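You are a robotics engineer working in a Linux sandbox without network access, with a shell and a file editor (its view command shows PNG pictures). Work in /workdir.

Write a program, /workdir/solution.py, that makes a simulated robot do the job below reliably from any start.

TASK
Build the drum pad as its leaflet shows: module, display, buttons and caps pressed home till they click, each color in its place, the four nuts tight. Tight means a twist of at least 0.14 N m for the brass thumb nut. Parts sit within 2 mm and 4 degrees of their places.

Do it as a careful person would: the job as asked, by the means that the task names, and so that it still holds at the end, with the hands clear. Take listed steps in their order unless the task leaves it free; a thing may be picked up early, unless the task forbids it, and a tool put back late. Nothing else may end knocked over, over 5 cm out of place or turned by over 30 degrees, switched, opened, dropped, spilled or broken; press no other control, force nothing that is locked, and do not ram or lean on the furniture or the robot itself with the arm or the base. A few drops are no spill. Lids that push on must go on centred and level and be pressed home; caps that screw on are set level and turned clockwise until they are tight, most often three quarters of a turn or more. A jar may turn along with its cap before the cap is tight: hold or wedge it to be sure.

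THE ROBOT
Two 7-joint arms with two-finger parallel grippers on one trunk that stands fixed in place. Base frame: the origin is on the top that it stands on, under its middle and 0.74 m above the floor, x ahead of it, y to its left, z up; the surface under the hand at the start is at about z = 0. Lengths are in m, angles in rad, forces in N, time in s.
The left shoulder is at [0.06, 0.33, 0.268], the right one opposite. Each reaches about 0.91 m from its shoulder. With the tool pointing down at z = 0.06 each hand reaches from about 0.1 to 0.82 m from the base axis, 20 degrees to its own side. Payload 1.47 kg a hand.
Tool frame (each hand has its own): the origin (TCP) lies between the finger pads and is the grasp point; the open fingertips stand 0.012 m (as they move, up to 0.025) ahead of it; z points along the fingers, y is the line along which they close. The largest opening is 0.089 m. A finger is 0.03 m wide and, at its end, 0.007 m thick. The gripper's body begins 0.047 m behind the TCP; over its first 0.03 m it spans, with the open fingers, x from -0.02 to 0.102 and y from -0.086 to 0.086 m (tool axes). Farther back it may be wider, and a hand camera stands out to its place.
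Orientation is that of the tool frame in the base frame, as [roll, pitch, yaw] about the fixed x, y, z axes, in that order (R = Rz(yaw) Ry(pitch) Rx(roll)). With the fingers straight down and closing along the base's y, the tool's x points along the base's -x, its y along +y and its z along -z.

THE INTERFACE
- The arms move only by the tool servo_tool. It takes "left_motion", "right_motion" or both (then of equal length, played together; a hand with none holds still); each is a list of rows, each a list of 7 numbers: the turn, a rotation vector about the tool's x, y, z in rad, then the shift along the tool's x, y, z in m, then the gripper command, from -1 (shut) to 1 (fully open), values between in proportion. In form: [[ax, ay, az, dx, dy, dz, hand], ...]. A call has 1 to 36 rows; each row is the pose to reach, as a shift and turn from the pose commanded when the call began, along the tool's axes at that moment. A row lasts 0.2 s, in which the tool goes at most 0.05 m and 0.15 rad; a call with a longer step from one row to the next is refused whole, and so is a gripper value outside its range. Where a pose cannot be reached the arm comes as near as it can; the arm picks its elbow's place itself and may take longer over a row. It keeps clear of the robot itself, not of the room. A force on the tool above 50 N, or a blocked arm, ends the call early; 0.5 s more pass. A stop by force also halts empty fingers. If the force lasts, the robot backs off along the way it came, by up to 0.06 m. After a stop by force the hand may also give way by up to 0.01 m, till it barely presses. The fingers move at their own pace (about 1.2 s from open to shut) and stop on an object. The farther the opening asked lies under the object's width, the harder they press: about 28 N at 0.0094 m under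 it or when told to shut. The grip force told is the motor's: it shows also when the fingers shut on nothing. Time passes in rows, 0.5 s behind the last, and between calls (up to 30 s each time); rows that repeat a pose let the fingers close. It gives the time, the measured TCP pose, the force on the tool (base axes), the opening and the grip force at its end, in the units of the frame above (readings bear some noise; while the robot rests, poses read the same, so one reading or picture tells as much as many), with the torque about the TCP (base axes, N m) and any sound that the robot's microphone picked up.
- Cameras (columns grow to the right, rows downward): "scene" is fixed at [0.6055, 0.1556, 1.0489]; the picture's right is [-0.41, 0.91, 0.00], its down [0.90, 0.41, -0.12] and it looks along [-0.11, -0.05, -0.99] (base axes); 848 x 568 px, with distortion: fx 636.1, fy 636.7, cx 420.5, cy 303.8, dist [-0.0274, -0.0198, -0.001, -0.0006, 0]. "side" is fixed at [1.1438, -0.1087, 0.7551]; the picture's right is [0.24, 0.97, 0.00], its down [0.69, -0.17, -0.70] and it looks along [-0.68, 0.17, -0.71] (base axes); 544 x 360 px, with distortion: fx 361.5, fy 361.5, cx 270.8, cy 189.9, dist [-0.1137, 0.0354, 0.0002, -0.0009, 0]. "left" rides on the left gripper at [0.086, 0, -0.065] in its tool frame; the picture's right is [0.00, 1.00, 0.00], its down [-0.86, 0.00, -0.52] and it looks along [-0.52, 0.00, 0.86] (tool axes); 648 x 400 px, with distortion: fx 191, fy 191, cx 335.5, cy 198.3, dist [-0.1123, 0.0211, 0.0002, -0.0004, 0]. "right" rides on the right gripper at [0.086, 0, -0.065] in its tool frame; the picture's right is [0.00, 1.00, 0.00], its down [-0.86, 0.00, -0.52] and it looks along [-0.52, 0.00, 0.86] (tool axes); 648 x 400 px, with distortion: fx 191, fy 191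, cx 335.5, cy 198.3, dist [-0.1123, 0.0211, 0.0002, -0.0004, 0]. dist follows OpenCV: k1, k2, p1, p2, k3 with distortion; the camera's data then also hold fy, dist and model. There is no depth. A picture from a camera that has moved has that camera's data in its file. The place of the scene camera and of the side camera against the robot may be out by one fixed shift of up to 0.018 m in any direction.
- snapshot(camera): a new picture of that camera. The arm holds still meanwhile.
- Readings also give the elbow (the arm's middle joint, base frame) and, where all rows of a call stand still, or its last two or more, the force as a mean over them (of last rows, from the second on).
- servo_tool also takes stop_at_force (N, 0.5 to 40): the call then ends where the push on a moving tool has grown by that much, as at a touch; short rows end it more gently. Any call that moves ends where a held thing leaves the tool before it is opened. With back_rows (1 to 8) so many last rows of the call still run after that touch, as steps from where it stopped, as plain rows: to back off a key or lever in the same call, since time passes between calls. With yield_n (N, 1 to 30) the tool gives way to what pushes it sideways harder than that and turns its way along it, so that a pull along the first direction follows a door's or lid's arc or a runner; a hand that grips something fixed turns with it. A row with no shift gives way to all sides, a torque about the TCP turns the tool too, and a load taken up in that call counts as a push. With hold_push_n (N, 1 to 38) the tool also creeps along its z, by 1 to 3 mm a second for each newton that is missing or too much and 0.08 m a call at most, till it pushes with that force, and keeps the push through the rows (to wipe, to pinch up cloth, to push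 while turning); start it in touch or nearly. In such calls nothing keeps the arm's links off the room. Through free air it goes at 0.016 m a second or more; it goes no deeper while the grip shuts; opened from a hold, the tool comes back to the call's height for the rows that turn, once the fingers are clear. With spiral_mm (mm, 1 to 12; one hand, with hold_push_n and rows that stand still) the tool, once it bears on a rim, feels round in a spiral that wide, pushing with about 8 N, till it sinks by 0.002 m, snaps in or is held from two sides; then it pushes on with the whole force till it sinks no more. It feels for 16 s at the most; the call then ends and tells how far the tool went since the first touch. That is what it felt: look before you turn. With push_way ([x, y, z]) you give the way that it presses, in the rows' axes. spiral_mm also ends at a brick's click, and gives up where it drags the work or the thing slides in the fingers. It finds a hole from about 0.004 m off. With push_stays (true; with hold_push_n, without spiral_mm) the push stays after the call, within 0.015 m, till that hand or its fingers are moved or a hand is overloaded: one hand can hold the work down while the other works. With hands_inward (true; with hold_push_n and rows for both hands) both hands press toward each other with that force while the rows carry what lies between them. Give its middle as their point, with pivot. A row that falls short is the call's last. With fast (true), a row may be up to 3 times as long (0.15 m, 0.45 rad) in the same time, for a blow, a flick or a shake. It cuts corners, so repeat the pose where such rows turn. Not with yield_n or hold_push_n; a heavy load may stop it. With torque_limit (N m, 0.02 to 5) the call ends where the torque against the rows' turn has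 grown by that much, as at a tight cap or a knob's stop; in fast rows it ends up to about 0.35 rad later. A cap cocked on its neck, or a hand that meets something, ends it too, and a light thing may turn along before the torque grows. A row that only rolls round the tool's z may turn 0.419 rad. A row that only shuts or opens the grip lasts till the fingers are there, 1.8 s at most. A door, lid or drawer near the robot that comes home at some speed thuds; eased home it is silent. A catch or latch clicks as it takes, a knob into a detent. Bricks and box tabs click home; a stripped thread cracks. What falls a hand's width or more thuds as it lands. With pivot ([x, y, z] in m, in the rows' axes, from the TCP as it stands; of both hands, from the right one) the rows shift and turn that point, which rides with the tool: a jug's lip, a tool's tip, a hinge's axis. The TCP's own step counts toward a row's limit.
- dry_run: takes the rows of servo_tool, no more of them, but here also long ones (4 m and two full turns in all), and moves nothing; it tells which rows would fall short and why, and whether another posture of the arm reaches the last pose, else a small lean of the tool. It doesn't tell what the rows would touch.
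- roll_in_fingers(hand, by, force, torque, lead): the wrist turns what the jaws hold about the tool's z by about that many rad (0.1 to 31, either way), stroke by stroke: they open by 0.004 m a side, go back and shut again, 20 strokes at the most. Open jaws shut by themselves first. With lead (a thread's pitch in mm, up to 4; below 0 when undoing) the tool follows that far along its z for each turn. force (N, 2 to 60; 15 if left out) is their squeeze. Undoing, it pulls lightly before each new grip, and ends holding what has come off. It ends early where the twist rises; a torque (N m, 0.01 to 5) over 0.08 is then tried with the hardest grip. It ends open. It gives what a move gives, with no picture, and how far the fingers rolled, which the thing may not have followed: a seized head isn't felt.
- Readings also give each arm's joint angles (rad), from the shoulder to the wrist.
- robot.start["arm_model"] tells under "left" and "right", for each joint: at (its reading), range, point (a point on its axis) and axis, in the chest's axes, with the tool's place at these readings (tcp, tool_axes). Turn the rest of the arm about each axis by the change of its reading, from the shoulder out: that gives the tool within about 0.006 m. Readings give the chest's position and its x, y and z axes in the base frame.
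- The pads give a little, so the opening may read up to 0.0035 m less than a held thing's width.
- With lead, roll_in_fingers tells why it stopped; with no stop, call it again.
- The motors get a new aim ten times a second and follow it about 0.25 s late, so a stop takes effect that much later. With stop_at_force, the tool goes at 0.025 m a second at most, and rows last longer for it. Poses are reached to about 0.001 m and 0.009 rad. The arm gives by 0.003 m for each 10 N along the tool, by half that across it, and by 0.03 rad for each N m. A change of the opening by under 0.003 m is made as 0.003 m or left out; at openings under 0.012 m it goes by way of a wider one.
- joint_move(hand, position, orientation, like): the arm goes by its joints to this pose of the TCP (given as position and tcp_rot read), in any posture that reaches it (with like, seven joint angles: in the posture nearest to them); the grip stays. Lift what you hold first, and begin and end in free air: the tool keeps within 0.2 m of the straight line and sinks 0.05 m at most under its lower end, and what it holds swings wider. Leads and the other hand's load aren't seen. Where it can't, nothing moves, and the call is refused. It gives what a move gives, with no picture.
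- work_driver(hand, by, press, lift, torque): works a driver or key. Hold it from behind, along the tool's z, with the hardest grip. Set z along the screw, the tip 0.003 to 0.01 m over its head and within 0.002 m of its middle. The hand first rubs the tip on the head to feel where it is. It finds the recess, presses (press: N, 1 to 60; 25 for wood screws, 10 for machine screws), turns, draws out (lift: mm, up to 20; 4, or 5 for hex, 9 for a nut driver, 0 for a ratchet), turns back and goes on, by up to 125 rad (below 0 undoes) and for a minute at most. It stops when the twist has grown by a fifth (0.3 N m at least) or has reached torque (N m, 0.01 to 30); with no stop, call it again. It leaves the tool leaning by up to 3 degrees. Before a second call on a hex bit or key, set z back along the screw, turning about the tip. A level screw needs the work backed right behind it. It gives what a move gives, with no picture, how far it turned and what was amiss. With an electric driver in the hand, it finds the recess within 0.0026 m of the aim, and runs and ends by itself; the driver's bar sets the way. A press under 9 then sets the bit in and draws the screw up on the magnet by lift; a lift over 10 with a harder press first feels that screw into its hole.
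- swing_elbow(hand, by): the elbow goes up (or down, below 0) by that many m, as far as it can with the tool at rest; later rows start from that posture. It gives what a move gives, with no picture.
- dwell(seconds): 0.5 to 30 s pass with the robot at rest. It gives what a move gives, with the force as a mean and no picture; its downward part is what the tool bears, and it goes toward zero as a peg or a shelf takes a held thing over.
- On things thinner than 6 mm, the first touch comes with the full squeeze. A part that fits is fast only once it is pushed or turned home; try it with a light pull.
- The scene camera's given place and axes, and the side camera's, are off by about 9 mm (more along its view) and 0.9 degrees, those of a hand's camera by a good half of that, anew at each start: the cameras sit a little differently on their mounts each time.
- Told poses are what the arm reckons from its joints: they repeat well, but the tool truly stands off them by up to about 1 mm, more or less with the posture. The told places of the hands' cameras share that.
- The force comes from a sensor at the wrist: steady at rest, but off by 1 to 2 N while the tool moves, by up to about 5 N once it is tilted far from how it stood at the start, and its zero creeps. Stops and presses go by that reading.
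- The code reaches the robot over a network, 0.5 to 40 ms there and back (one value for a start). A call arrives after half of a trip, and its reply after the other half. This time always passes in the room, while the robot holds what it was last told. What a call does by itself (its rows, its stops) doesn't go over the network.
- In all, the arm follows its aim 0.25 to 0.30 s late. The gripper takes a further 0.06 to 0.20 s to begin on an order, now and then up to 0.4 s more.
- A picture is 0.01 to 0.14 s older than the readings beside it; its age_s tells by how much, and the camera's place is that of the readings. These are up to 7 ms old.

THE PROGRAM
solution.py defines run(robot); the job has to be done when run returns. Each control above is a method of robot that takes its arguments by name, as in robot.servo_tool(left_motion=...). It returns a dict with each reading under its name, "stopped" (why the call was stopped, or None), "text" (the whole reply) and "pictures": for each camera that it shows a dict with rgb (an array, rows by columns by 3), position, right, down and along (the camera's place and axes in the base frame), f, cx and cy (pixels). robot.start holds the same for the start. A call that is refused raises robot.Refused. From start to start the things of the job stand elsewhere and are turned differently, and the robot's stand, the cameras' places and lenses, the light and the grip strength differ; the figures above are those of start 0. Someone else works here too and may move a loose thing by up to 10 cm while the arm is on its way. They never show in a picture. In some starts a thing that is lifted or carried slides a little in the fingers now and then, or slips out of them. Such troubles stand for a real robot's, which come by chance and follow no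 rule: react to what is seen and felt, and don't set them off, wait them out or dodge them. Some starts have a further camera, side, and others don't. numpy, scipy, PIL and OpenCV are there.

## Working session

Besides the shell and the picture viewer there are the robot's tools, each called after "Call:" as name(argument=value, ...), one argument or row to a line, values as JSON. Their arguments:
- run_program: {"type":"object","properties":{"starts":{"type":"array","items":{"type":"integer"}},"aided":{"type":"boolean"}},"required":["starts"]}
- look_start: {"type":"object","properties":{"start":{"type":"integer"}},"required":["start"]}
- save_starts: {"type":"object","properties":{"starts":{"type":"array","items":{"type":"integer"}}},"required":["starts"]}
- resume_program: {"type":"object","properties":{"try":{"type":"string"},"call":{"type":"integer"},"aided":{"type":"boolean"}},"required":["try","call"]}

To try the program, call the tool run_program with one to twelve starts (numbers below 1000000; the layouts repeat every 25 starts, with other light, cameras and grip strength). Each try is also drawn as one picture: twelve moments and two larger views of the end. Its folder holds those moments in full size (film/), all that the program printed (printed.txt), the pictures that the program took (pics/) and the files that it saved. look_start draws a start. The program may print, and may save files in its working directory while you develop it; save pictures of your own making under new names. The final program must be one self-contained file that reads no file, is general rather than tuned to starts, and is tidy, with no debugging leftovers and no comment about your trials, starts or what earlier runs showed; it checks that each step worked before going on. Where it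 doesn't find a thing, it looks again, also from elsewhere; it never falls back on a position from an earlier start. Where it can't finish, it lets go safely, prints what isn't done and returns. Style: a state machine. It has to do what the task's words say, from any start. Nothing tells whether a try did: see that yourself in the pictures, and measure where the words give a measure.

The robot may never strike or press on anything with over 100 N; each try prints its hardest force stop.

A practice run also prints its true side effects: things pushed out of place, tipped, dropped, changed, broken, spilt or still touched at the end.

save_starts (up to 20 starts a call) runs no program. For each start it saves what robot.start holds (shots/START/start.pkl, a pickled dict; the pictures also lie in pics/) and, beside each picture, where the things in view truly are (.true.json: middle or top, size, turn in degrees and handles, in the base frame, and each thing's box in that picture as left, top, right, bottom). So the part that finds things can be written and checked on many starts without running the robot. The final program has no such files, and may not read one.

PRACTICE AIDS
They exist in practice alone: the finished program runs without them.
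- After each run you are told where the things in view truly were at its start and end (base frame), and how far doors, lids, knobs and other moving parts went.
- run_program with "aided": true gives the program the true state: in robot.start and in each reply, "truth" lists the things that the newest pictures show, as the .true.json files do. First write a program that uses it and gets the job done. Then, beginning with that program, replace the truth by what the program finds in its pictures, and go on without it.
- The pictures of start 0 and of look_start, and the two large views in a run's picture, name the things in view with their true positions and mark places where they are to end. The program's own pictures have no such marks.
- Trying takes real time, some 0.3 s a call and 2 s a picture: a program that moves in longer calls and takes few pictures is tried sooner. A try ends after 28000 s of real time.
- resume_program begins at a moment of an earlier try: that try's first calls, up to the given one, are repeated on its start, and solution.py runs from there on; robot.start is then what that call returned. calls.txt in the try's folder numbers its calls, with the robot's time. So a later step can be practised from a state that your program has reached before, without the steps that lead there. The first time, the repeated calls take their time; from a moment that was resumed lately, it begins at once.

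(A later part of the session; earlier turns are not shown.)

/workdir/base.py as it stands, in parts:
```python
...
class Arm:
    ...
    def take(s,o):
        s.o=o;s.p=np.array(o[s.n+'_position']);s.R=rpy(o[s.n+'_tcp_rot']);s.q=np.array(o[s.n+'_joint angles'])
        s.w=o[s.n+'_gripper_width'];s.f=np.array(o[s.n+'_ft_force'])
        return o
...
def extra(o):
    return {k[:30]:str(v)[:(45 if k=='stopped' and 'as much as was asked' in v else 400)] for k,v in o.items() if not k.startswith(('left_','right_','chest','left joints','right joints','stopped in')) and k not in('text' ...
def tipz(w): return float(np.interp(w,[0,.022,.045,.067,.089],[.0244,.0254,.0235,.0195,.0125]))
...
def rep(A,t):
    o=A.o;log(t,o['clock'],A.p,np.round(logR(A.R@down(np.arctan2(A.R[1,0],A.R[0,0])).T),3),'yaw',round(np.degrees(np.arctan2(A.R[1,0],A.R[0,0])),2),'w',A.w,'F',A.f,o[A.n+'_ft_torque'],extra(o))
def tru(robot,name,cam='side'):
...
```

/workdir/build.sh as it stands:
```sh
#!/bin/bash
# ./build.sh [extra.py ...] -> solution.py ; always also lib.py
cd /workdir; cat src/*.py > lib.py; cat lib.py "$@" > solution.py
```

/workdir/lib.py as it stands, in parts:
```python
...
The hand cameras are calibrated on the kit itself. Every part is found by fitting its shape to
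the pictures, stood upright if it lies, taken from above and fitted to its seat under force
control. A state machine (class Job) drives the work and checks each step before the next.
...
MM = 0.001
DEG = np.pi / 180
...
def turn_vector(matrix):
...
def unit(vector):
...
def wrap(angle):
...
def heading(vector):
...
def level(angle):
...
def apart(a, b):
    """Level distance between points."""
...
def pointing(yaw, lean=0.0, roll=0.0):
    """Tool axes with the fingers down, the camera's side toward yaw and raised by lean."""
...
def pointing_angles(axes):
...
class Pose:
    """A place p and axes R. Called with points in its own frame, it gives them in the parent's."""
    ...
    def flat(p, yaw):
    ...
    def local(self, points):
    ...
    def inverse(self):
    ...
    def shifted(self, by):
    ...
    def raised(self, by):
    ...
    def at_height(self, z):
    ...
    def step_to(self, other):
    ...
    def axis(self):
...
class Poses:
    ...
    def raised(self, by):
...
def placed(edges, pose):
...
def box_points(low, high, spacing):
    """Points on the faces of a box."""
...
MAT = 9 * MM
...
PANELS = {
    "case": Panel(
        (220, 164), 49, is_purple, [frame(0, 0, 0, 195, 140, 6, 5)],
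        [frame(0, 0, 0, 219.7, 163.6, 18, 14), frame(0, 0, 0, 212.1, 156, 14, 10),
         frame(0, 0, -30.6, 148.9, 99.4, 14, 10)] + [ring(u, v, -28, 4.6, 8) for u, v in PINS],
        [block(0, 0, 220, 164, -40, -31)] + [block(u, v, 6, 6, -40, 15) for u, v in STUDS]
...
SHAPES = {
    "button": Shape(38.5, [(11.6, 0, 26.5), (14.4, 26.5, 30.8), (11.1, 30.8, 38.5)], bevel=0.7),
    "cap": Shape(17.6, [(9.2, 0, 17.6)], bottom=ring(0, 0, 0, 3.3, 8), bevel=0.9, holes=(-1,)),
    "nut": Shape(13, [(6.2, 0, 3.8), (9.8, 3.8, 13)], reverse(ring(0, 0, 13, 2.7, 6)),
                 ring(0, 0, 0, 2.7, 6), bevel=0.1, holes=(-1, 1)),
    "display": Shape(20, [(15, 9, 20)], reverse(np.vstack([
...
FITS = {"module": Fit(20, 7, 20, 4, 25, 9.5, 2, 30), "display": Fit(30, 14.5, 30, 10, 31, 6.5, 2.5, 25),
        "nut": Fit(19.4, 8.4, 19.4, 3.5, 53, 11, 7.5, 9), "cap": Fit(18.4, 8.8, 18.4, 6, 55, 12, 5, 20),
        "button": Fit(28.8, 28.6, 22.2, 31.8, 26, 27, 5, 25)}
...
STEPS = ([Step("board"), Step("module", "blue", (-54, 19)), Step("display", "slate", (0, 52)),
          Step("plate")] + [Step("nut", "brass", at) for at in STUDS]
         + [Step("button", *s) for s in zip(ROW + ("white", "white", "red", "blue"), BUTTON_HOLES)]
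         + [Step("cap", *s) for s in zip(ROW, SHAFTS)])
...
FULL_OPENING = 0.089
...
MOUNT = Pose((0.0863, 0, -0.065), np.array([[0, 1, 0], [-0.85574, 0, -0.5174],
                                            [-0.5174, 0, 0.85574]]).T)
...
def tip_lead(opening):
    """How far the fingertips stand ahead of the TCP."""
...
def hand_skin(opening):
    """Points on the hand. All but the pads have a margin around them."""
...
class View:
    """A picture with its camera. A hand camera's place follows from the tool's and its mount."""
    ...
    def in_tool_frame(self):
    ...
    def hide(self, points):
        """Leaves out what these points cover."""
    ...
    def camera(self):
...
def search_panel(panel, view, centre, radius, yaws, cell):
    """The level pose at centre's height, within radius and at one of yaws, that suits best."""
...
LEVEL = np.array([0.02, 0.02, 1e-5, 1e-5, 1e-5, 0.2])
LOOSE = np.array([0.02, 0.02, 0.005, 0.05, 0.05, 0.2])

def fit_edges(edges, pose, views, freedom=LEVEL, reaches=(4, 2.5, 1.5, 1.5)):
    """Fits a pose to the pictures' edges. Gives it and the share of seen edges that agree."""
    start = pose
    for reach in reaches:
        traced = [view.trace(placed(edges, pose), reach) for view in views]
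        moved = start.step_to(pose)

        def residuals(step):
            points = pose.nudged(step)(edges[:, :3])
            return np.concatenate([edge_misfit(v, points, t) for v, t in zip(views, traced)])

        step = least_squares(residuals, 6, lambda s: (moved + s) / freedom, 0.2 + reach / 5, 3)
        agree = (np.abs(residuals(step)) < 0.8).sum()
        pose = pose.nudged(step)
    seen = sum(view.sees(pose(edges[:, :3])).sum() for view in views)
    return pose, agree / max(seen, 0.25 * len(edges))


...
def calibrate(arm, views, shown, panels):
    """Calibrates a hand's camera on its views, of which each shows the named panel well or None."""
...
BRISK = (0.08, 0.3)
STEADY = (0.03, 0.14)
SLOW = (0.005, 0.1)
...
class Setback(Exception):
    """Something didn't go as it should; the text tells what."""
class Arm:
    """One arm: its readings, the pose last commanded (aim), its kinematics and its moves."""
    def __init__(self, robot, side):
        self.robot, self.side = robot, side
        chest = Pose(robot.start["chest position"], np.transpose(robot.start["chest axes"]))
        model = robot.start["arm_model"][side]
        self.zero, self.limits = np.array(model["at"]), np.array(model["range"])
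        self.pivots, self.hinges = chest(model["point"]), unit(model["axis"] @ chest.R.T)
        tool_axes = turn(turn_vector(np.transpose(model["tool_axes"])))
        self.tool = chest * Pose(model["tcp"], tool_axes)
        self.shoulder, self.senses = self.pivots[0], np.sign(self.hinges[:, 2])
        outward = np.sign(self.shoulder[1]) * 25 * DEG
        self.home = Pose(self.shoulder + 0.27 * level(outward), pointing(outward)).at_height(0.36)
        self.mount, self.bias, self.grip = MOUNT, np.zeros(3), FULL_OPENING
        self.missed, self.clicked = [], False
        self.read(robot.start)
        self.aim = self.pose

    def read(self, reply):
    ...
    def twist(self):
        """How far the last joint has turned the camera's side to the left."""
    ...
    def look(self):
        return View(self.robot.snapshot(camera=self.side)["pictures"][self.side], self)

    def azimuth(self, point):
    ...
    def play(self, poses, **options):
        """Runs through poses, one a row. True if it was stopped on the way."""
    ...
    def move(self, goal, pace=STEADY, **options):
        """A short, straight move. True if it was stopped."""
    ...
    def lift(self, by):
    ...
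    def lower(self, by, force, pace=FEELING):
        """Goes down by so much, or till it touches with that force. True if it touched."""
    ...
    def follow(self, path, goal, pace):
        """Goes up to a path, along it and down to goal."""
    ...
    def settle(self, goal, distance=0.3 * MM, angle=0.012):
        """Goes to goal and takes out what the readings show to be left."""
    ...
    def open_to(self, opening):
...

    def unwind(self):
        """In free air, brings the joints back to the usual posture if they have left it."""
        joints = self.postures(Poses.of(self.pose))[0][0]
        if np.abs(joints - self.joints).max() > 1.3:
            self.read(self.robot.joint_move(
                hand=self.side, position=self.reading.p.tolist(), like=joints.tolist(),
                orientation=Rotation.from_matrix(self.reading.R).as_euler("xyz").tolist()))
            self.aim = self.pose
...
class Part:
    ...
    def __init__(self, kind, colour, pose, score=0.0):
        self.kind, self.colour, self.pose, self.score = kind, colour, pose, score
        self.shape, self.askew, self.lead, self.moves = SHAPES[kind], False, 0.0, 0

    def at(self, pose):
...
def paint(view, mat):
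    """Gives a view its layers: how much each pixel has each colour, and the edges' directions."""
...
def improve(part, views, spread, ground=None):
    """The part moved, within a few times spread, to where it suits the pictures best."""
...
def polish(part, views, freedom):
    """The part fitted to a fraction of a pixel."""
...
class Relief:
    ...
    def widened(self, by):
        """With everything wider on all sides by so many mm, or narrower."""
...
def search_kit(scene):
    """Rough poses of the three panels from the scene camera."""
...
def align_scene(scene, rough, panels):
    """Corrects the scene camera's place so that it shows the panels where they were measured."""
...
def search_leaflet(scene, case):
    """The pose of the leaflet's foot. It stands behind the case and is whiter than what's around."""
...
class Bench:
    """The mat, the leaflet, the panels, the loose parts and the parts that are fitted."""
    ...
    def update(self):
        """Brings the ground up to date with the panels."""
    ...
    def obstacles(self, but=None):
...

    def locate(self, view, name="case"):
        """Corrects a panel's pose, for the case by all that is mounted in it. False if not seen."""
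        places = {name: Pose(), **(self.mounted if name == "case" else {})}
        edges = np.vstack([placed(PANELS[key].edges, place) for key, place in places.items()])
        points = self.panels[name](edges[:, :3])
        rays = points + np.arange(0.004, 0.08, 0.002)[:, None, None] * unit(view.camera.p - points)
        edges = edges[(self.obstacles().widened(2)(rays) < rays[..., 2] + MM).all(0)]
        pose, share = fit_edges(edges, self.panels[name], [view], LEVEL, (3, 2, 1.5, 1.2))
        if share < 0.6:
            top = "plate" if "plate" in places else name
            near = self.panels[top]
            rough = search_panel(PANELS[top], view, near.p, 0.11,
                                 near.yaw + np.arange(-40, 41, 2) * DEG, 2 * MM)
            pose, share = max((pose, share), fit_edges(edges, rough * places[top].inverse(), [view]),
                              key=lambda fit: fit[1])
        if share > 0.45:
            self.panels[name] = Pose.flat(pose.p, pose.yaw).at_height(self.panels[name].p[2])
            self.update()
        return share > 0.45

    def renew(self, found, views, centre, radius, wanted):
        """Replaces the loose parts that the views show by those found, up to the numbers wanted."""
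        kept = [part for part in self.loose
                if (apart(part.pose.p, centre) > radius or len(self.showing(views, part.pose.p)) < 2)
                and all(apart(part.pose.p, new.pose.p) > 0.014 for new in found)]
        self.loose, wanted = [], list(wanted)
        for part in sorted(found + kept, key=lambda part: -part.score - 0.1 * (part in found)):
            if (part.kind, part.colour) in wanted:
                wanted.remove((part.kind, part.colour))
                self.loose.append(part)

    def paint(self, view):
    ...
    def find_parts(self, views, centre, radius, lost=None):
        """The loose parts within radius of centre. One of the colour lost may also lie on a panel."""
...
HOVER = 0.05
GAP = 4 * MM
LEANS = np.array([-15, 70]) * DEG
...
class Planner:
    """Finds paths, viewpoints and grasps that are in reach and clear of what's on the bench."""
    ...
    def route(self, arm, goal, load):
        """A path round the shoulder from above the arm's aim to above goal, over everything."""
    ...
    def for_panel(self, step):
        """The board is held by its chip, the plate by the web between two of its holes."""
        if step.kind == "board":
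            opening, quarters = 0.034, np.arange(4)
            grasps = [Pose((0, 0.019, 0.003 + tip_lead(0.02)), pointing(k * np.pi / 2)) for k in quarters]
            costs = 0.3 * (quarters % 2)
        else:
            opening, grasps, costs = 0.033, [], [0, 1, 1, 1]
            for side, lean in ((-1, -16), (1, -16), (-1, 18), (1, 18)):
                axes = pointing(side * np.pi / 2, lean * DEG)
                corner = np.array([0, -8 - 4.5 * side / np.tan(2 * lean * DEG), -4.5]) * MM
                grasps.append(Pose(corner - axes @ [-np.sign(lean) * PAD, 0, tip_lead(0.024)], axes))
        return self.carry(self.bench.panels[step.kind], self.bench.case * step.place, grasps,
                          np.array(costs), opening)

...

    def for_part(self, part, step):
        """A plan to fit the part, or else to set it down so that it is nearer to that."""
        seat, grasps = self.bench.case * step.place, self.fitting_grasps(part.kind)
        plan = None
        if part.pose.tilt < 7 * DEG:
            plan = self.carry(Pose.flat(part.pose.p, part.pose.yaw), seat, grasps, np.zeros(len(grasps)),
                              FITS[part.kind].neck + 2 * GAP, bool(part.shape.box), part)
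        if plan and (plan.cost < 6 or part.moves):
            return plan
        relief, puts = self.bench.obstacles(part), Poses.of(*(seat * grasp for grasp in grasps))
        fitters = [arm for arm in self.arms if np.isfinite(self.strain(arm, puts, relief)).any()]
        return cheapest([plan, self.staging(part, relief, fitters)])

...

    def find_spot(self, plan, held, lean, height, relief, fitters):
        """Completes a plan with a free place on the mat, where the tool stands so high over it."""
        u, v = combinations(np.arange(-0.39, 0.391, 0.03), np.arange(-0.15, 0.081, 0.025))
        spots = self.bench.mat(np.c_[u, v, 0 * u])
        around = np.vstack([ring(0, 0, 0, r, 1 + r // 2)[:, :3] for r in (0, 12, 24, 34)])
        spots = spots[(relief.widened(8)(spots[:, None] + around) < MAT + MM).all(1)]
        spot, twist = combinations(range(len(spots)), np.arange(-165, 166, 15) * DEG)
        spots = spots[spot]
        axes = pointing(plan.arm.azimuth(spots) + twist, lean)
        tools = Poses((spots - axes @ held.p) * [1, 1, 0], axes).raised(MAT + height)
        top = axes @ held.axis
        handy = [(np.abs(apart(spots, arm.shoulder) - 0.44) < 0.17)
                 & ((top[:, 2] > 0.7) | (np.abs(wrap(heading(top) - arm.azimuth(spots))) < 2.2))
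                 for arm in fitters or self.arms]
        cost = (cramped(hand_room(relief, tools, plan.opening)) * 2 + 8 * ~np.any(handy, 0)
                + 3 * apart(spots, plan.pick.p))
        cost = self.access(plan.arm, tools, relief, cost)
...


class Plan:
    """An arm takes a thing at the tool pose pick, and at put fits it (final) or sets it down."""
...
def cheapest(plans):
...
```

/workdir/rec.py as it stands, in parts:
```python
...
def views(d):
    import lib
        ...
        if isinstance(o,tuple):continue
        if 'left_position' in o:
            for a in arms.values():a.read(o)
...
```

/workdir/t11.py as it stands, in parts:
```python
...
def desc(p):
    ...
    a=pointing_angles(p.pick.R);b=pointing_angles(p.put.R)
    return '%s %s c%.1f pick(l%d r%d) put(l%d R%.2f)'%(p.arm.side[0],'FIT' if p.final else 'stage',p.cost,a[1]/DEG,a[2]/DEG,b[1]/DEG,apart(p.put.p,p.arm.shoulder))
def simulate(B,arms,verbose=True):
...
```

```bash
cd /workdir && df -h . | tail -1; du -sh runs; ls runs/014_start25/pics | head -5; head -5 runs/014_start25/calls.txt | cut -c1-150
python - <<'E'
s=open('/workdir/src/f_bench.py').read()
a=s.index('    def locate(');b=s.index('    def renew(')
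s=s[:a]+'''    def locate(self, view, name="case", freedom=LEVEL):
        """Finds a panel again, the case by all that is mounted in it. Gives its pose as seen."""
        places = {name: Pose(), **(self.mounted if name == "case" else {})}
        edges = np.vstack([placed(PANELS[key].edges, place) for key, place in places.items()])
        points = self.panels[name](edges[:, :3])
        rays = points + np.arange(0.007, 0.08, 0.002)[:, None, None] * unit(view.camera.p - points)
        edges = edges[(self.obstacles().widened(2)(rays) < rays[..., 2] + MM).all(0)]
        pose, share = fit_edges(edges, self.panels[name], [view], freedom, (3, 2, 1.5, 1.2))
        if share < 0.6:
            top = "plate" if "plate" in places else name
            near = self.panels[top]
            rough = search_panel(PANELS[top], view, near.p, 0.11,
                                 near.yaw + np.arange(-40, 41, 2) * DEG, 2 * MM)
            again = fit_edges(edges, rough * places[top].inverse(), [view], freedom)
            pose, share = max((pose, share), again, key=lambda fit: fit[1])
        if share < 0.45:
            raise Setback(f"the {name} doesn't show where it was")
        self.panels[name] = Pose.flat(pose.p, pose.yaw).at_height(self.panels[name].p[2])
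        self.update()
        return pose

'''+s[b:]
open('/workdir/src/f_bench.py','w').write(s)
s=open('/workdir/src/e_parts.py').read()
s=s.replace('self.shape, self.askew, self.lead, self.moves = SHAPES[kind], False, 0.0, 0','self.shape, self.askew, self.lead = SHAPES[kind], False, 0.0')
open('/workdir/src/e_parts.py','w').write(s)
s=open('/workdir/src/g_plan.py').read()
s=s.replace('def for_part(self, part, step):','def for_part(self, part, step, staged):').replace('(plan.cost < 6 or part.moves)','(plan.cost < 6 or staged)')
s=s.replace('''    def find_spot(''','''    def set_aside(self, arm, held, opening):
        """A plan to put down the part that the arm holds at the pose held."""
        lean = np.clip(np.arctan2(held.pose.axis[0], -held.pose.axis[2]), *LEANS)
        height = -(np.vstack([held.skin, hand_skin(round(opening, 3))]) @ pointing(0, lean)[2]).min()
        plan = Plan(arm, arm.aim, None, opening, 0, False)
        self.find_spot(plan, held.pose, lean, height + 1.5 * MM, self.bench.obstacles(), [arm])
        return cheapest([plan])

    def find_spot(''')
open('/workdir/src/g_plan.py','w').write(s)
s=open('/workdir/src/d_arm.py').read()
s=s.replace('''    def unwind(self):''','''    def press(self, force):
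        """Presses down in stages, without pushing sideways, till it clicks or force is reached."""
        zero, start = self.force, self.pose.p[2]
        self.lower(0.012, 4)
        for _ in range(16):
            push = self.force - zero
            if self.clicked or push[2] > force - 1 or start - self.pose.p[2] > 0.02:
                break
            depth = np.clip((force - push[2]) / 4, 0.6, 3.5)
            self.move(self.aim.shifted(np.r_[push[:2] / 6, -depth] * MM))

    def roll_to(self, twist, **options):
        """Turns about the tool's axis till the last joint stands at twist. True if stopped."""
        angles = np.linspace(0, self.twist - twist, int(abs(self.twist - twist) / 0.41) + 2)[1:]
        return self.play([self.aim * Pose.flat((0, 0, 0), a) for a in angles], **options)

    def unwind(self):''')
open('/workdir/src/d_arm.py','w').write(s)
E
cat > src/h_job.py <<'E'
# ------------------------------------------------------------------------------------------------
# The job
# ------------------------------------------------------------------------------------------------

LOOKING = 0.056
TIGHT = 0.2
STROKE = 2.8
THREAD = 0.8 * MM
IN_HAND = np.array([1.2 * MM, 0.1 * MM, 0.5 * MM, 0.004, 0.02, 0.05])


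class Job:
    """The state machine. Each state is a method that returns the next; None ends the job."""

    def __init__(self, robot):
        self.robot = robot
        self.arms = [Arm(robot, side) for side in ("right", "left")]
        self.arm, self.todo = self.arms[0], list(STEPS)
        self.planner = self.bench = None
        self.part = self.plan = self.held = self.place = self.seat = None
        self.width = 0.0
        self.setbacks = self.moves = self.tries = self.states = 0

    def run(self):
        state = self.survey
        while state:
            self.states += 1
            try:
                state = state()
            except (Setback, self.robot.Refused) as trouble:
                print(f"Setback with {self.step}: {trouble}.")
                self.setbacks += 1
                state = self.recover if self.setbacks < 14 else None
        print("Not done: " + ", ".join(map(str, self.todo)) + "." if self.todo else "All done.")

    @property
    def step(self):
        return self.todo[0] if self.todo else "the last move"

    # Helpers

    def travel(self, goal, opening=None):
        """Takes the working arm to goal, over everything and with what it holds."""
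        arm, load, pace = self.arm, np.zeros((0, 3)), BRISK
        if self.held and self.step.kind in PANELS:
            boxes = PANELS[self.step.kind].blocks
            load, pace = self.held(box_points(*boxes[0], 0.02)), STEADY
        elif self.held:
            load = self.part.at(self.held).skin
        if opening is not None and arm.aim.p[2] < 0.09 and opening > arm.grip:
            arm.lift(0.09 - arm.aim.p[2])
        arm.grip = arm.grip if opening is None else opening
        arm.follow(self.planner.route(arm, goal, load) if self.planner else [goal], goal, pace)
        if self.held and arm.opening < self.width - 5 * MM:
            raise Setback("it left the fingers")

    def park(self):
        if not self.arm.pose.near(self.arm.home, 0.01, 0.05):
            self.travel(self.arm.home, FULL_OPENING)
            self.arm.unwind()

    def use(self, arm):
        if arm is not self.arm:
            self.park()
            self.arm = arm

    def view_from(self, pose, opening=LOOKING):
        """A list of the view from that pose; it is empty if there is no pose."""
        if pose is None:
            return []
        self.travel(pose, opening)
        return [self.arm.look()]

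    def scene_view(self):
        for arm in self.arms:
            self.use(arm)
        self.park()
        return View(self.robot.snapshot(camera="scene")["pictures"]["scene"])

    def own_panel(self):
        """The loose panel on the working arm's side, and that side of the mat."""
        return ("plate", -1) if self.arm.side == "right" else ("board", 1)

    def views_over(self, point, height, turns):
        yaws = self.arm.azimuth(point) + np.array(turns) * DEG
        return [view for yaw in yaws for view in self.view_from(
            self.planner.viewpoint(self.arm, point, height, yaw=yaw), FULL_OPENING)]

    def views_along_mat(self, v):
        points = self.bench.mat([(self.own_panel()[1] * u, v, MAT) for u in (0.36, 0.21, 0.06)])
        return [view for point in points for view in self.views_over(point, 0.21, [0])]

    def find(self, views, centre, radius, lost=False):
        """Brings the map up to date around centre. Gives the nearest part for this step there."""
        views = [view if hasattr(view, "tints") else self.bench.paint(view) for view in views]
        found = self.bench.find_parts(views, centre, radius, self.step.colour if lost else None)
        self.bench.renew(found, views, centre, radius, [(s.kind, s.colour) for s in self.todo])
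        return min((part for part in self.wanted() if part in found),
                   key=lambda part: apart(part.pose.p, centre), default=None)

    def wanted(self):
        return [part for part in self.bench.loose
                if (part.kind, part.colour) == (self.step.kind, self.step.colour)]

    def take(self, pose):
        """Comes down on the thing at that pose as planned and closes the fingers on it."""
        arm, plan = self.arm, self.plan
        self.travel(plan.pick.raised(HOVER), plan.opening)
        arm.settle(plan.pick.raised(HOVER), 0.7 * MM)
        arm.lower(arm.pose.p[2] - plan.pick.p[2], 6, SLOW)
        if arm.pose.p[2] > plan.pick.p[2] + 2 * MM:
            raise Setback("the fingers met something on their way down")
        arm.open_to(0)
        self.width, held = plan.opening - 2 * GAP, plan.pick.inverse() * pose
        if not -4.5 * MM < arm.opening - self.width < 1.5 * MM:
            arm.open_to(max(plan.opening, arm.opening + GAP))
            raise Setback("the fingers didn't close on it as they should")
        self.held = held.shifted(arm.pose.local(plan.pick.p) * [1, 0, 1])
        self.place = self.bench.case.inverse() * plan.put * held
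        self.tries, arm.clicked = 0, False

    def height(self):
        """How far what is held stands above its seat."""
        return (self.arm.pose * self.held).p[2] - self.seat.p[2]

    def lower_in(self, entry, loose, push, reach):
        """Lowers what is held onto its seat, and feels for the way in. True if it went in."""
        arm, goal = self.arm, self.seat * self.held.inverse()
        arm.move(goal.at_height(arm.aim.p[2]))
        if not arm.lower(self.height() - entry - 2 * MM, 5, SLOW):
            arm.settle(goal.raised(entry + 2 * MM), angle=0.003 if push < 8 else 0.012)
            arm.lower(self.height() + 2 * MM, 5)
        if self.height() > loose and not arm.clicked:
            arm.play([arm.aim] * 3, hold_push_n=push, spiral_mm=reach)
        if self.height() < loose or arm.clicked:
            return True
        self.tries += 1
        if self.tries > 2:
            raise Setback("it doesn't go in")
        return False

    def let_go(self):
        self.held = None
        self.arm.open_to(self.plan.opening)

    def done(self):
        if self.step.kind not in PANELS:
            self.bench.fitted.append(self.part.at(self.place))
        self.todo.pop(0)
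        self.setbacks = self.moves = self.states = 0
        self.part = None
        return self.choose

    # States: finding things

    def survey(self):
        """Finds the panels, calibrates both hands' cameras on them and maps the parts."""
        scene = self.scene_view()
        rough, panels, views = search_kit(scene), {}, [scene]
        self.bench = Bench(rough, search_leaflet(scene, rough["case"]))
        self.planner = Planner(self.bench, self.arms)
        for arm in self.arms:
            self.use(arm)
            name, side = self.own_panel()
            own = self.views_over(rough[name].p, 0.2, [70 * side, -70 * side])
            along = self.views_along_mat(-0.17)
            case = self.views_over(rough["case"]((0.05 * side, 0, 0)), 0.2, [60, -60])
            shown = [name] * len(own) + [None] * len(along) + ["case"] * len(case)
            found, misfit = calibrate(arm, own + along + case, shown, rough)
            if misfit > 0.4 or not {name, "case"} <= set(found):
                raise Setback(f"the {arm.side} camera's pictures don't agree")
            off = panels.setdefault("case", found["case"]).p - found["case"].p
            arm.bias, panels[name] = arm.bias + off, found[name].shifted(off)
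            views += own + along + case
        align_scene(scene, rough, panels)
        self.bench = Bench(panels, search_leaflet(scene, panels["case"]))
        self.planner = Planner(self.bench, self.arms)
        self.scene_camera = scene.told
        self.find(views, self.bench.case.p, 0.62)
        return self.choose

    def choose(self):
        if not self.todo or self.setbacks > 8 or self.states > 90:
            return self.finish
        if self.step.kind in PANELS:
            return self.take_panel
        if self.part not in self.wanted():
            self.part = min(self.wanted(), key=lambda part: part.pose.tilt - part.score, default=None)
        return self.inspect if self.part else self.search

    def search(self):
        """Looks over the whole mat again for a part that is missing."""
        scene = self.scene_view()
        scene.told = self.scene_camera
        views = [scene]
        for arm in self.arms:
            self.use(arm)
            views += self.views_along_mat(-0.17) + self.views_along_mat(0.02)
        if not self.find(views, self.bench.case.p, 0.62, lost=True):
            raise Setback("it is nowhere to be seen")
        return self.choose

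    def inspect(self):
        """Looks at the part from two sides or more, and plans what to do with it."""
        point = self.part.pose.p
        plan = self.planner.for_part(self.part, self.step, self.moves)
        self.use(plan.arm if plan else min(self.arms, key=lambda a: abs(apart(point, a.shoulder) - 0.45)))
        viewpoint = functools.partial(self.planner.viewpoint, self.arm)
        above = plan.pick.raised(HOVER) if plan else viewpoint(point, 0.17)
        views = self.view_from(viewpoint(point, 0.17, unlike=[above(MOUNT.p)] if above else []))
        views += self.view_from(above)
        self.part = self.find(views, point, 0.07, lost=True)
        if not self.part:
            for _ in range(2):
                views += self.view_from(viewpoint(point, 0.22, unlike=[v.camera.p for v in views]))
            self.part = self.find(views[-2:], point, 0.16, lost=True)
            return self.choose
        if self.part.lead < 0.05 and self.part.kind in ("nut", "cap"):
            for way in (1, -1):
                side = way * level(heading(self.part.pose.axis))
                views += self.view_from(viewpoint(self.part.pose.p, 0.13, side=side))
            self.part = self.find(views, self.part.pose.p, 0.03, lost=True)
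        self.plan = self.part and self.planner.for_part(self.part, self.step, self.moves)
        if not self.plan:
            self.part = None
            raise Setback("there is no way to take it")
        return self.take_part if self.plan.arm is self.arm or plan is self.plan else self.choose

    # States: the board and the plate

    def take_panel(self):
        """Looks at the case from where the panel will hang over it, then takes the panel."""
        name = self.step.kind
        for look_at in ("case", name, None):
            self.plan = self.planner.for_panel(self.step)
            if not self.plan:
                raise Setback("there is no way to take it")
            self.use(self.plan.arm)
            if look_at == "case":
                view, = self.view_from(self.plan.put.raised(0.022), self.plan.opening)
                self.seat = self.bench.locate(view, "case", LOOSE) * self.step.place
            elif look_at:
                view, = self.view_from(self.plan.pick.raised(HOVER), self.plan.opening)
                self.bench.locate(view, name)
        self.take(self.bench.panels[name])
        return self.fit_panel

    def fit_panel(self):
        """Hangs the panel over the case, sees how it sits in the fingers and lowers it."""
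        arm, name = self.arm, self.step.kind
        self.travel((self.seat * self.held.inverse()).raised(0.022))
        pose, share = fit_edges(PANELS[name].edges, arm.pose * self.held, [arm.look()], LOOSE,
                                (8, 5, 3, 2, 1.5, 1.2))
        if share < 0.45:
            raise Setback("it doesn't show as it should in the fingers")
        self.held = arm.pose.inverse() * pose
        if not self.lower_in({"board": 0.007, "plate": 0.015}[name], 2 * MM, 7, 2.5):
            arm.lift(0.022 - self.height())
            return self.fit_panel
        self.let_go()
        self.bench.mounted[name] = self.step.place
        self.bench.update()
        return self.done()

    # States: the small parts

    def take_part(self):
        pose = self.part.pose
        self.take(Pose.flat(pose.p, pose.yaw) if self.plan.final else pose)
        self.bench.loose.remove(self.part)
        return self.fit_part if self.plan.final else self.set_down

    def set_down(self):
        """Puts the part on a free spot of the mat, turned as planned."""
        self.travel(self.plan.put.raised(0.01))
        self.arm.lower(self.arm.pose.p[2] - self.plan.put.p[2] + MM, 4, (0.003, 0.1))
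        pose = self.arm.pose * self.held
        self.let_go()
        if pose.tilt < 35 * DEG:
            pose = Pose.flat(pose.p, pose.yaw).at_height(MAT + self.part.shape.height / 2)
        self.part = self.part.at(pose)
        self.bench.loose.append(self.part)
        self.moves += 1
        self.arm.lift(HOVER)
        return self.choose

    def fit_part(self):
        """Holds the part over its seat, sees both in one picture and lowers it in."""
        arm, fit = self.arm, FITS[self.step.kind]
        self.travel((self.bench.case * self.place * self.held.inverse()).raised(0.08 - fit.foot))
        view = self.bench.paint(arm.look())
        seen = [view.in_tool_frame()]
        held = polish(improve(self.part.at(self.held), seen, IN_HAND), seen, IN_HAND)
        self.held = held.pose
        view.hide(arm.pose(held.skin))
        self.bench.locate(view)
        self.seat = self.bench.case * self.place
        if not self.lower_in(fit.entry, fit.loose, fit.push, 3.5):
            arm.lift(fit.entry + 0.005 - self.height())
            return self.fit_part
        self.let_go()
        return self.screw if self.step.kind == "nut" else self.press

    def above_part(self):
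        """Shuts the fingers a little above the fitted part. Gives the tool's height at its top."""
        arm = self.arm
        top = self.seat.p[2] + self.part.shape.height / 2 + tip_lead(0)
        arm.move(Pose(self.seat.p, arm.aim.R).at_height(top + 0.007))
        arm.open_to(0)
        return top

    def press(self):
        """Presses the part home with the shut fingers."""
        arm = self.arm
        if not arm.clicked:
            top = self.above_part()
            arm.press(44)
            arm.move(arm.pose.at_height(top + 0.007))
        if not arm.clicked:
            raise Setback("it didn't click")
        return self.done()

    def screw(self):
        """Runs the nut down stroke by stroke, till the twist shows that it is tight."""
        arm = self.arm
        for _ in range(12):
            arm.roll_to(STROKE)
            arm.open_to(0)
            tight = arm.roll_to(-STROKE, torque_limit=TIGHT)
            arm.open_to(self.plan.opening)
            if tight:
                return self.done()
            lowest = self.seat.p[2] - self.part.shape.height / 2 + 2.5 * MM + tip_lead(self.width)
            arm.aim, goal = arm.aim, arm.aim.at_height(max(arm.aim.p[2] - THREAD, lowest))
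            arm.move(goal)
        raise Setback("it doesn't get tight")

    # States: trouble and the end

    def recover(self):
        """Gets the hand clear, and puts down what it still holds."""
        arm = self.arm
        arm.aim = arm.pose
        arm.play([arm.aim] * 2)
        if self.held and arm.opening < self.width - 5 * MM:
            if self.part:
                self.part = self.part.at((arm.pose * self.held).at_height(0.02))
                self.bench.loose.append(self.part)
            self.held = None
        arm.lift(max(0.12 - arm.aim.p[2], 0.01))
        if self.held and self.step.kind in PANELS:
            self.travel((self.bench.panels[self.step.kind] * self.held.inverse()).raised(0.01))
            arm.lower(0.013, 4)
            self.let_go()
        elif self.held:
            self.plan = self.planner.set_aside(arm, self.part.at(self.held), self.plan.opening) or self.plan
            return self.set_down
        self.park()
        if self.setbacks > 8:
            return self.finish
        return self.choose if hasattr(self, "scene_camera") else self.survey

    def finish(self):
        for arm in self.arms:
            self.use(arm)
        self.park()


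def run(robot):
    Job(robot).run()
E
sed -i 's/opening, quarters = 0.034, np.arange(4)/opening, quarters = 0.02 + 2 * GAP, np.arange(4)/; s/opening, grasps, costs = 0.033,/opening, grasps, costs = 0.024 + 2 * GAP,/' src/g_plan.py
cat > dev.py <<'E'


# ---- development only: recorder ----
import pickle, time, traceback, os
OUT = open('out.txt', 'w')
np.set_printoptions(suppress=True, linewidth=200)
def log(*a):
    print(*[np.round(x, 4) if isinstance(x, (np.ndarray, float)) else x for x in a], file=OUT, flush=True)
def things(o):
    T=o.get('truth',[]);return T['things'] if isinstance(T,dict) else T
class Recorder:
    def __init__(s, robot):
        s._r = robot; s.start = robot.start; s.Refused = robot.Refused; s.f = open('rec.pkl', 'wb'); s.last = robot.start; s.n = 0; s.clock = 0; s.truth=[]
        pickle.dump(('start', {}, s.slim(robot.start)), s.f); s.t0 = time.time()
    def slim(s, o):
        o = dict(o)
        if o.get('pictures'): o['pictures'] = {c: {k: (cv2.imencode('.png', np.asarray(v,np.uint8))[1] if k == 'rgb' else v) for k, v in p.items()} for c, p in o['pictures'].items()}
        return o
    def __getattr__(s, name):
        def call(**kw):
            s.n += 1
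            try:
                o = getattr(s._r, name)(**kw)
            except s._r.Refused as e:
                pickle.dump((name, kw, ('refused', str(e))), s.f); s.f.flush(); log('  REFUSED', name, str(e)); raise
            pickle.dump((name, kw, s.slim(o)), s.f); s.f.flush(); s.last = o; s.clock = o.get('clock', s.clock)
            if name == 'snapshot': s.truth = things(o)
            ex = {k[:70]: str(v)[:70] for k, v in o.items() if v is not None and k not in ('text', 'taken', 'pictures', 'truth', 'clock', 'chest position', 'chest axes') and not k.startswith(('left_', 'right_', 'left joints', 'right joints', 'hardest', 'stops so'))}
            side = kw.get('hand') or ('left' if 'left_motion' in kw else 'right')
            opts = {k: v for k, v in kw.items() if not k.endswith('motion') and k != 'fast'}
            if name != 'snapshot': log('     #%d %.1f %s %s n%d' % (s.n, s.clock, side[0], name[:5], len(kw.get(side + '_motion', []))), (np.array(o[side + '_position']) * 1000).round(1), 'w%.1f' % (o[side + '_gripper_width'] * 1000), 'F', o[side + '_ft_force'], 'Tz', o[side + '_ft_torque'][2], opts or '', ex or '')
            else: log('     #%d look' % s.n, kw['camera'])
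            return o
        return call
def desc(p):
    if not p:return 'NONE'
    a=pointing_angles(p.pick.R);b=pointing_angles(p.put.R)
    return '%s %s c%.1f pick(l%d r%d) put(l%d R%.2f)'%(p.arm.side[0],'FIT' if p.final else 'stage',p.cost,a[1]/DEG,a[2]/DEG,b[1]/DEG,apart(p.put.p,p.arm.shoulder))
def versus(robot, pose, word):
    T=[t for t in robot.truth if word in t['name']]
    if not T: return ''
    t=min(T,key=lambda t:np.linalg.norm(pose.p-t['centre']));e=(pose.p-t['centre'])/MM
    return '' if np.linalg.norm(e)>25 else 'ERR %s tilt %.1f/%s yaw %.2f'%(e.round(2),pose.tilt/DEG,t['tilt'],wrap(pose.yaw-t['yaw']*DEG)/DEG)
class Saver(pickle.Pickler):
    def persistent_id(s, o):
        if isinstance(o, Recorder): return 'robot'
        if isinstance(o, Relief): return 'relief'
class Loader(pickle.Unpickler):
    def persistent_load(s, k): return s.robot if k == 'robot' else None
    def find_class(s, m, n): return globals()[n] if n in globals() and not m.startswith(('numpy','builtins','copy')) else super().find_class(m, n)
def load_job(path, robot):
    L = Loader(open(path, 'rb')); L.robot = robot; job, name = L.load()
    if job.bench: job.bench.update()
    return job, name
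STATES = [n for n in ('survey choose search inspect take_panel fit_panel check_panel take_part set_down fit_part press screw check_nut recover finish').split() if hasattr(Job, n)]
def instrument():
    import sys, types
    if __name__ not in sys.modules or getattr(sys.modules[__name__], 'Job', None) is not Job:
        m = types.ModuleType(__name__); m.__dict__.update(globals()); sys.modules[__name__] = m
    os.makedirs('st', exist_ok=True)
    def wrapped(name, f):
        def state(job):
            r = job.robot
            if name != 'choose':
                log('STATE #%d %.1f %s %s wall %d' % (r.n, r.clock, name, job.step, time.time() - r.t0))
                with open('st/%d_%s.pkl' % (r.n, name), 'wb') as o: Saver(o).dump((job, name))
            if globals().get('STOP') and STOP(job, name): return None
            try: nxt = f(job)
            except Setback as e: log('SETBACK', job.step, e); raise
            if name == 'survey': log('  parts', len(job.bench.loose), 'bias', [(a.bias/MM).round(1) for a in job.arms])
            if name == 'inspect' and job.part: log('  part sc %.2f lead %.2f tilt %d' % (job.part.score, job.part.lead, job.part.pose.tilt / DEG), desc(job.plan), versus(r, job.part.pose, job.part.kind))
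            return nxt
        return state
    for n in STATES: setattr(Job, n, wrapped(n, getattr(Job, n)))
    f0 = Job.lower_in
    def lower_in(job, *a):
        k = job.step.kind
        log('  held', (job.held.p / MM).round(2), (turn_vector((job.seat*job.held.inverse()).R@job.plan.put.R.T) / DEG).round(2), versus(job.robot, job.arm.pose * job.held, k))
        for n in job.bench.mounted: log('  ', n, versus(job.robot, job.bench.panels[n], n))
        try: return f0(job, *a)
        finally: log('  height %.1f' % (job.height() / MM), 'clicked', job.arm.clicked, 'xy', (job.arm.pose.R.T@((job.arm.pose * job.held).p - job.seat.p) / MM).round(2)[:2])
    Job.lower_in = lower_in
    f1 = globals()['fit_edges']
    def fit_edges(*a, **k):
        o = f1(*a, **k); log('  fit_edges n%d share %.2f' % (len(a[0]), o[1]), (a[1].step_to(o[0]) * [1000,1000,1000,57.3,57.3,57.3]).round(2)); return o
    globals()['fit_edges'] = fit_edges
def run(robot):
    robot = Recorder(robot); instrument()
    try:
        if globals().get('RESUME'):
            job, name = load_job(RESUME, robot); robot.n = int(os.path.basename(RESUME).split('_')[0])
            job.survey = getattr(job, name); job.run()
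        else:
            job = Job(robot)
            if globals().get('PREP'): PREP(job)
            job.run()
    except Exception: log(traceback.format_exc()); raise
    log('END', robot.clock, 'wall', time.time() - robot.t0, [str(s) for s in job.todo])
E
cat > e1.py <<'E'
STOP=lambda job,name: job.todo and job.step.kind=='nut' and len(job.todo)<16
E
./build.sh dev.py e1.py; python -c "import ast;ast.parse(open('solution.py').read())"; python -m pyflakes lib.py 2>&1 | head
```

```text
/dev/vda        252G  2.4G   79G   3% /
852M	runs
000_left.json
000_left.png
000_right.json
000_right.png
000_scene.json
1 2.9 s servo_tool
2 5.6 s servo_tool
3 5.7 s snapshot
4 5.7 s snapshot
5 5.8 s snapshot
python3.13: No module named pyflakes
```

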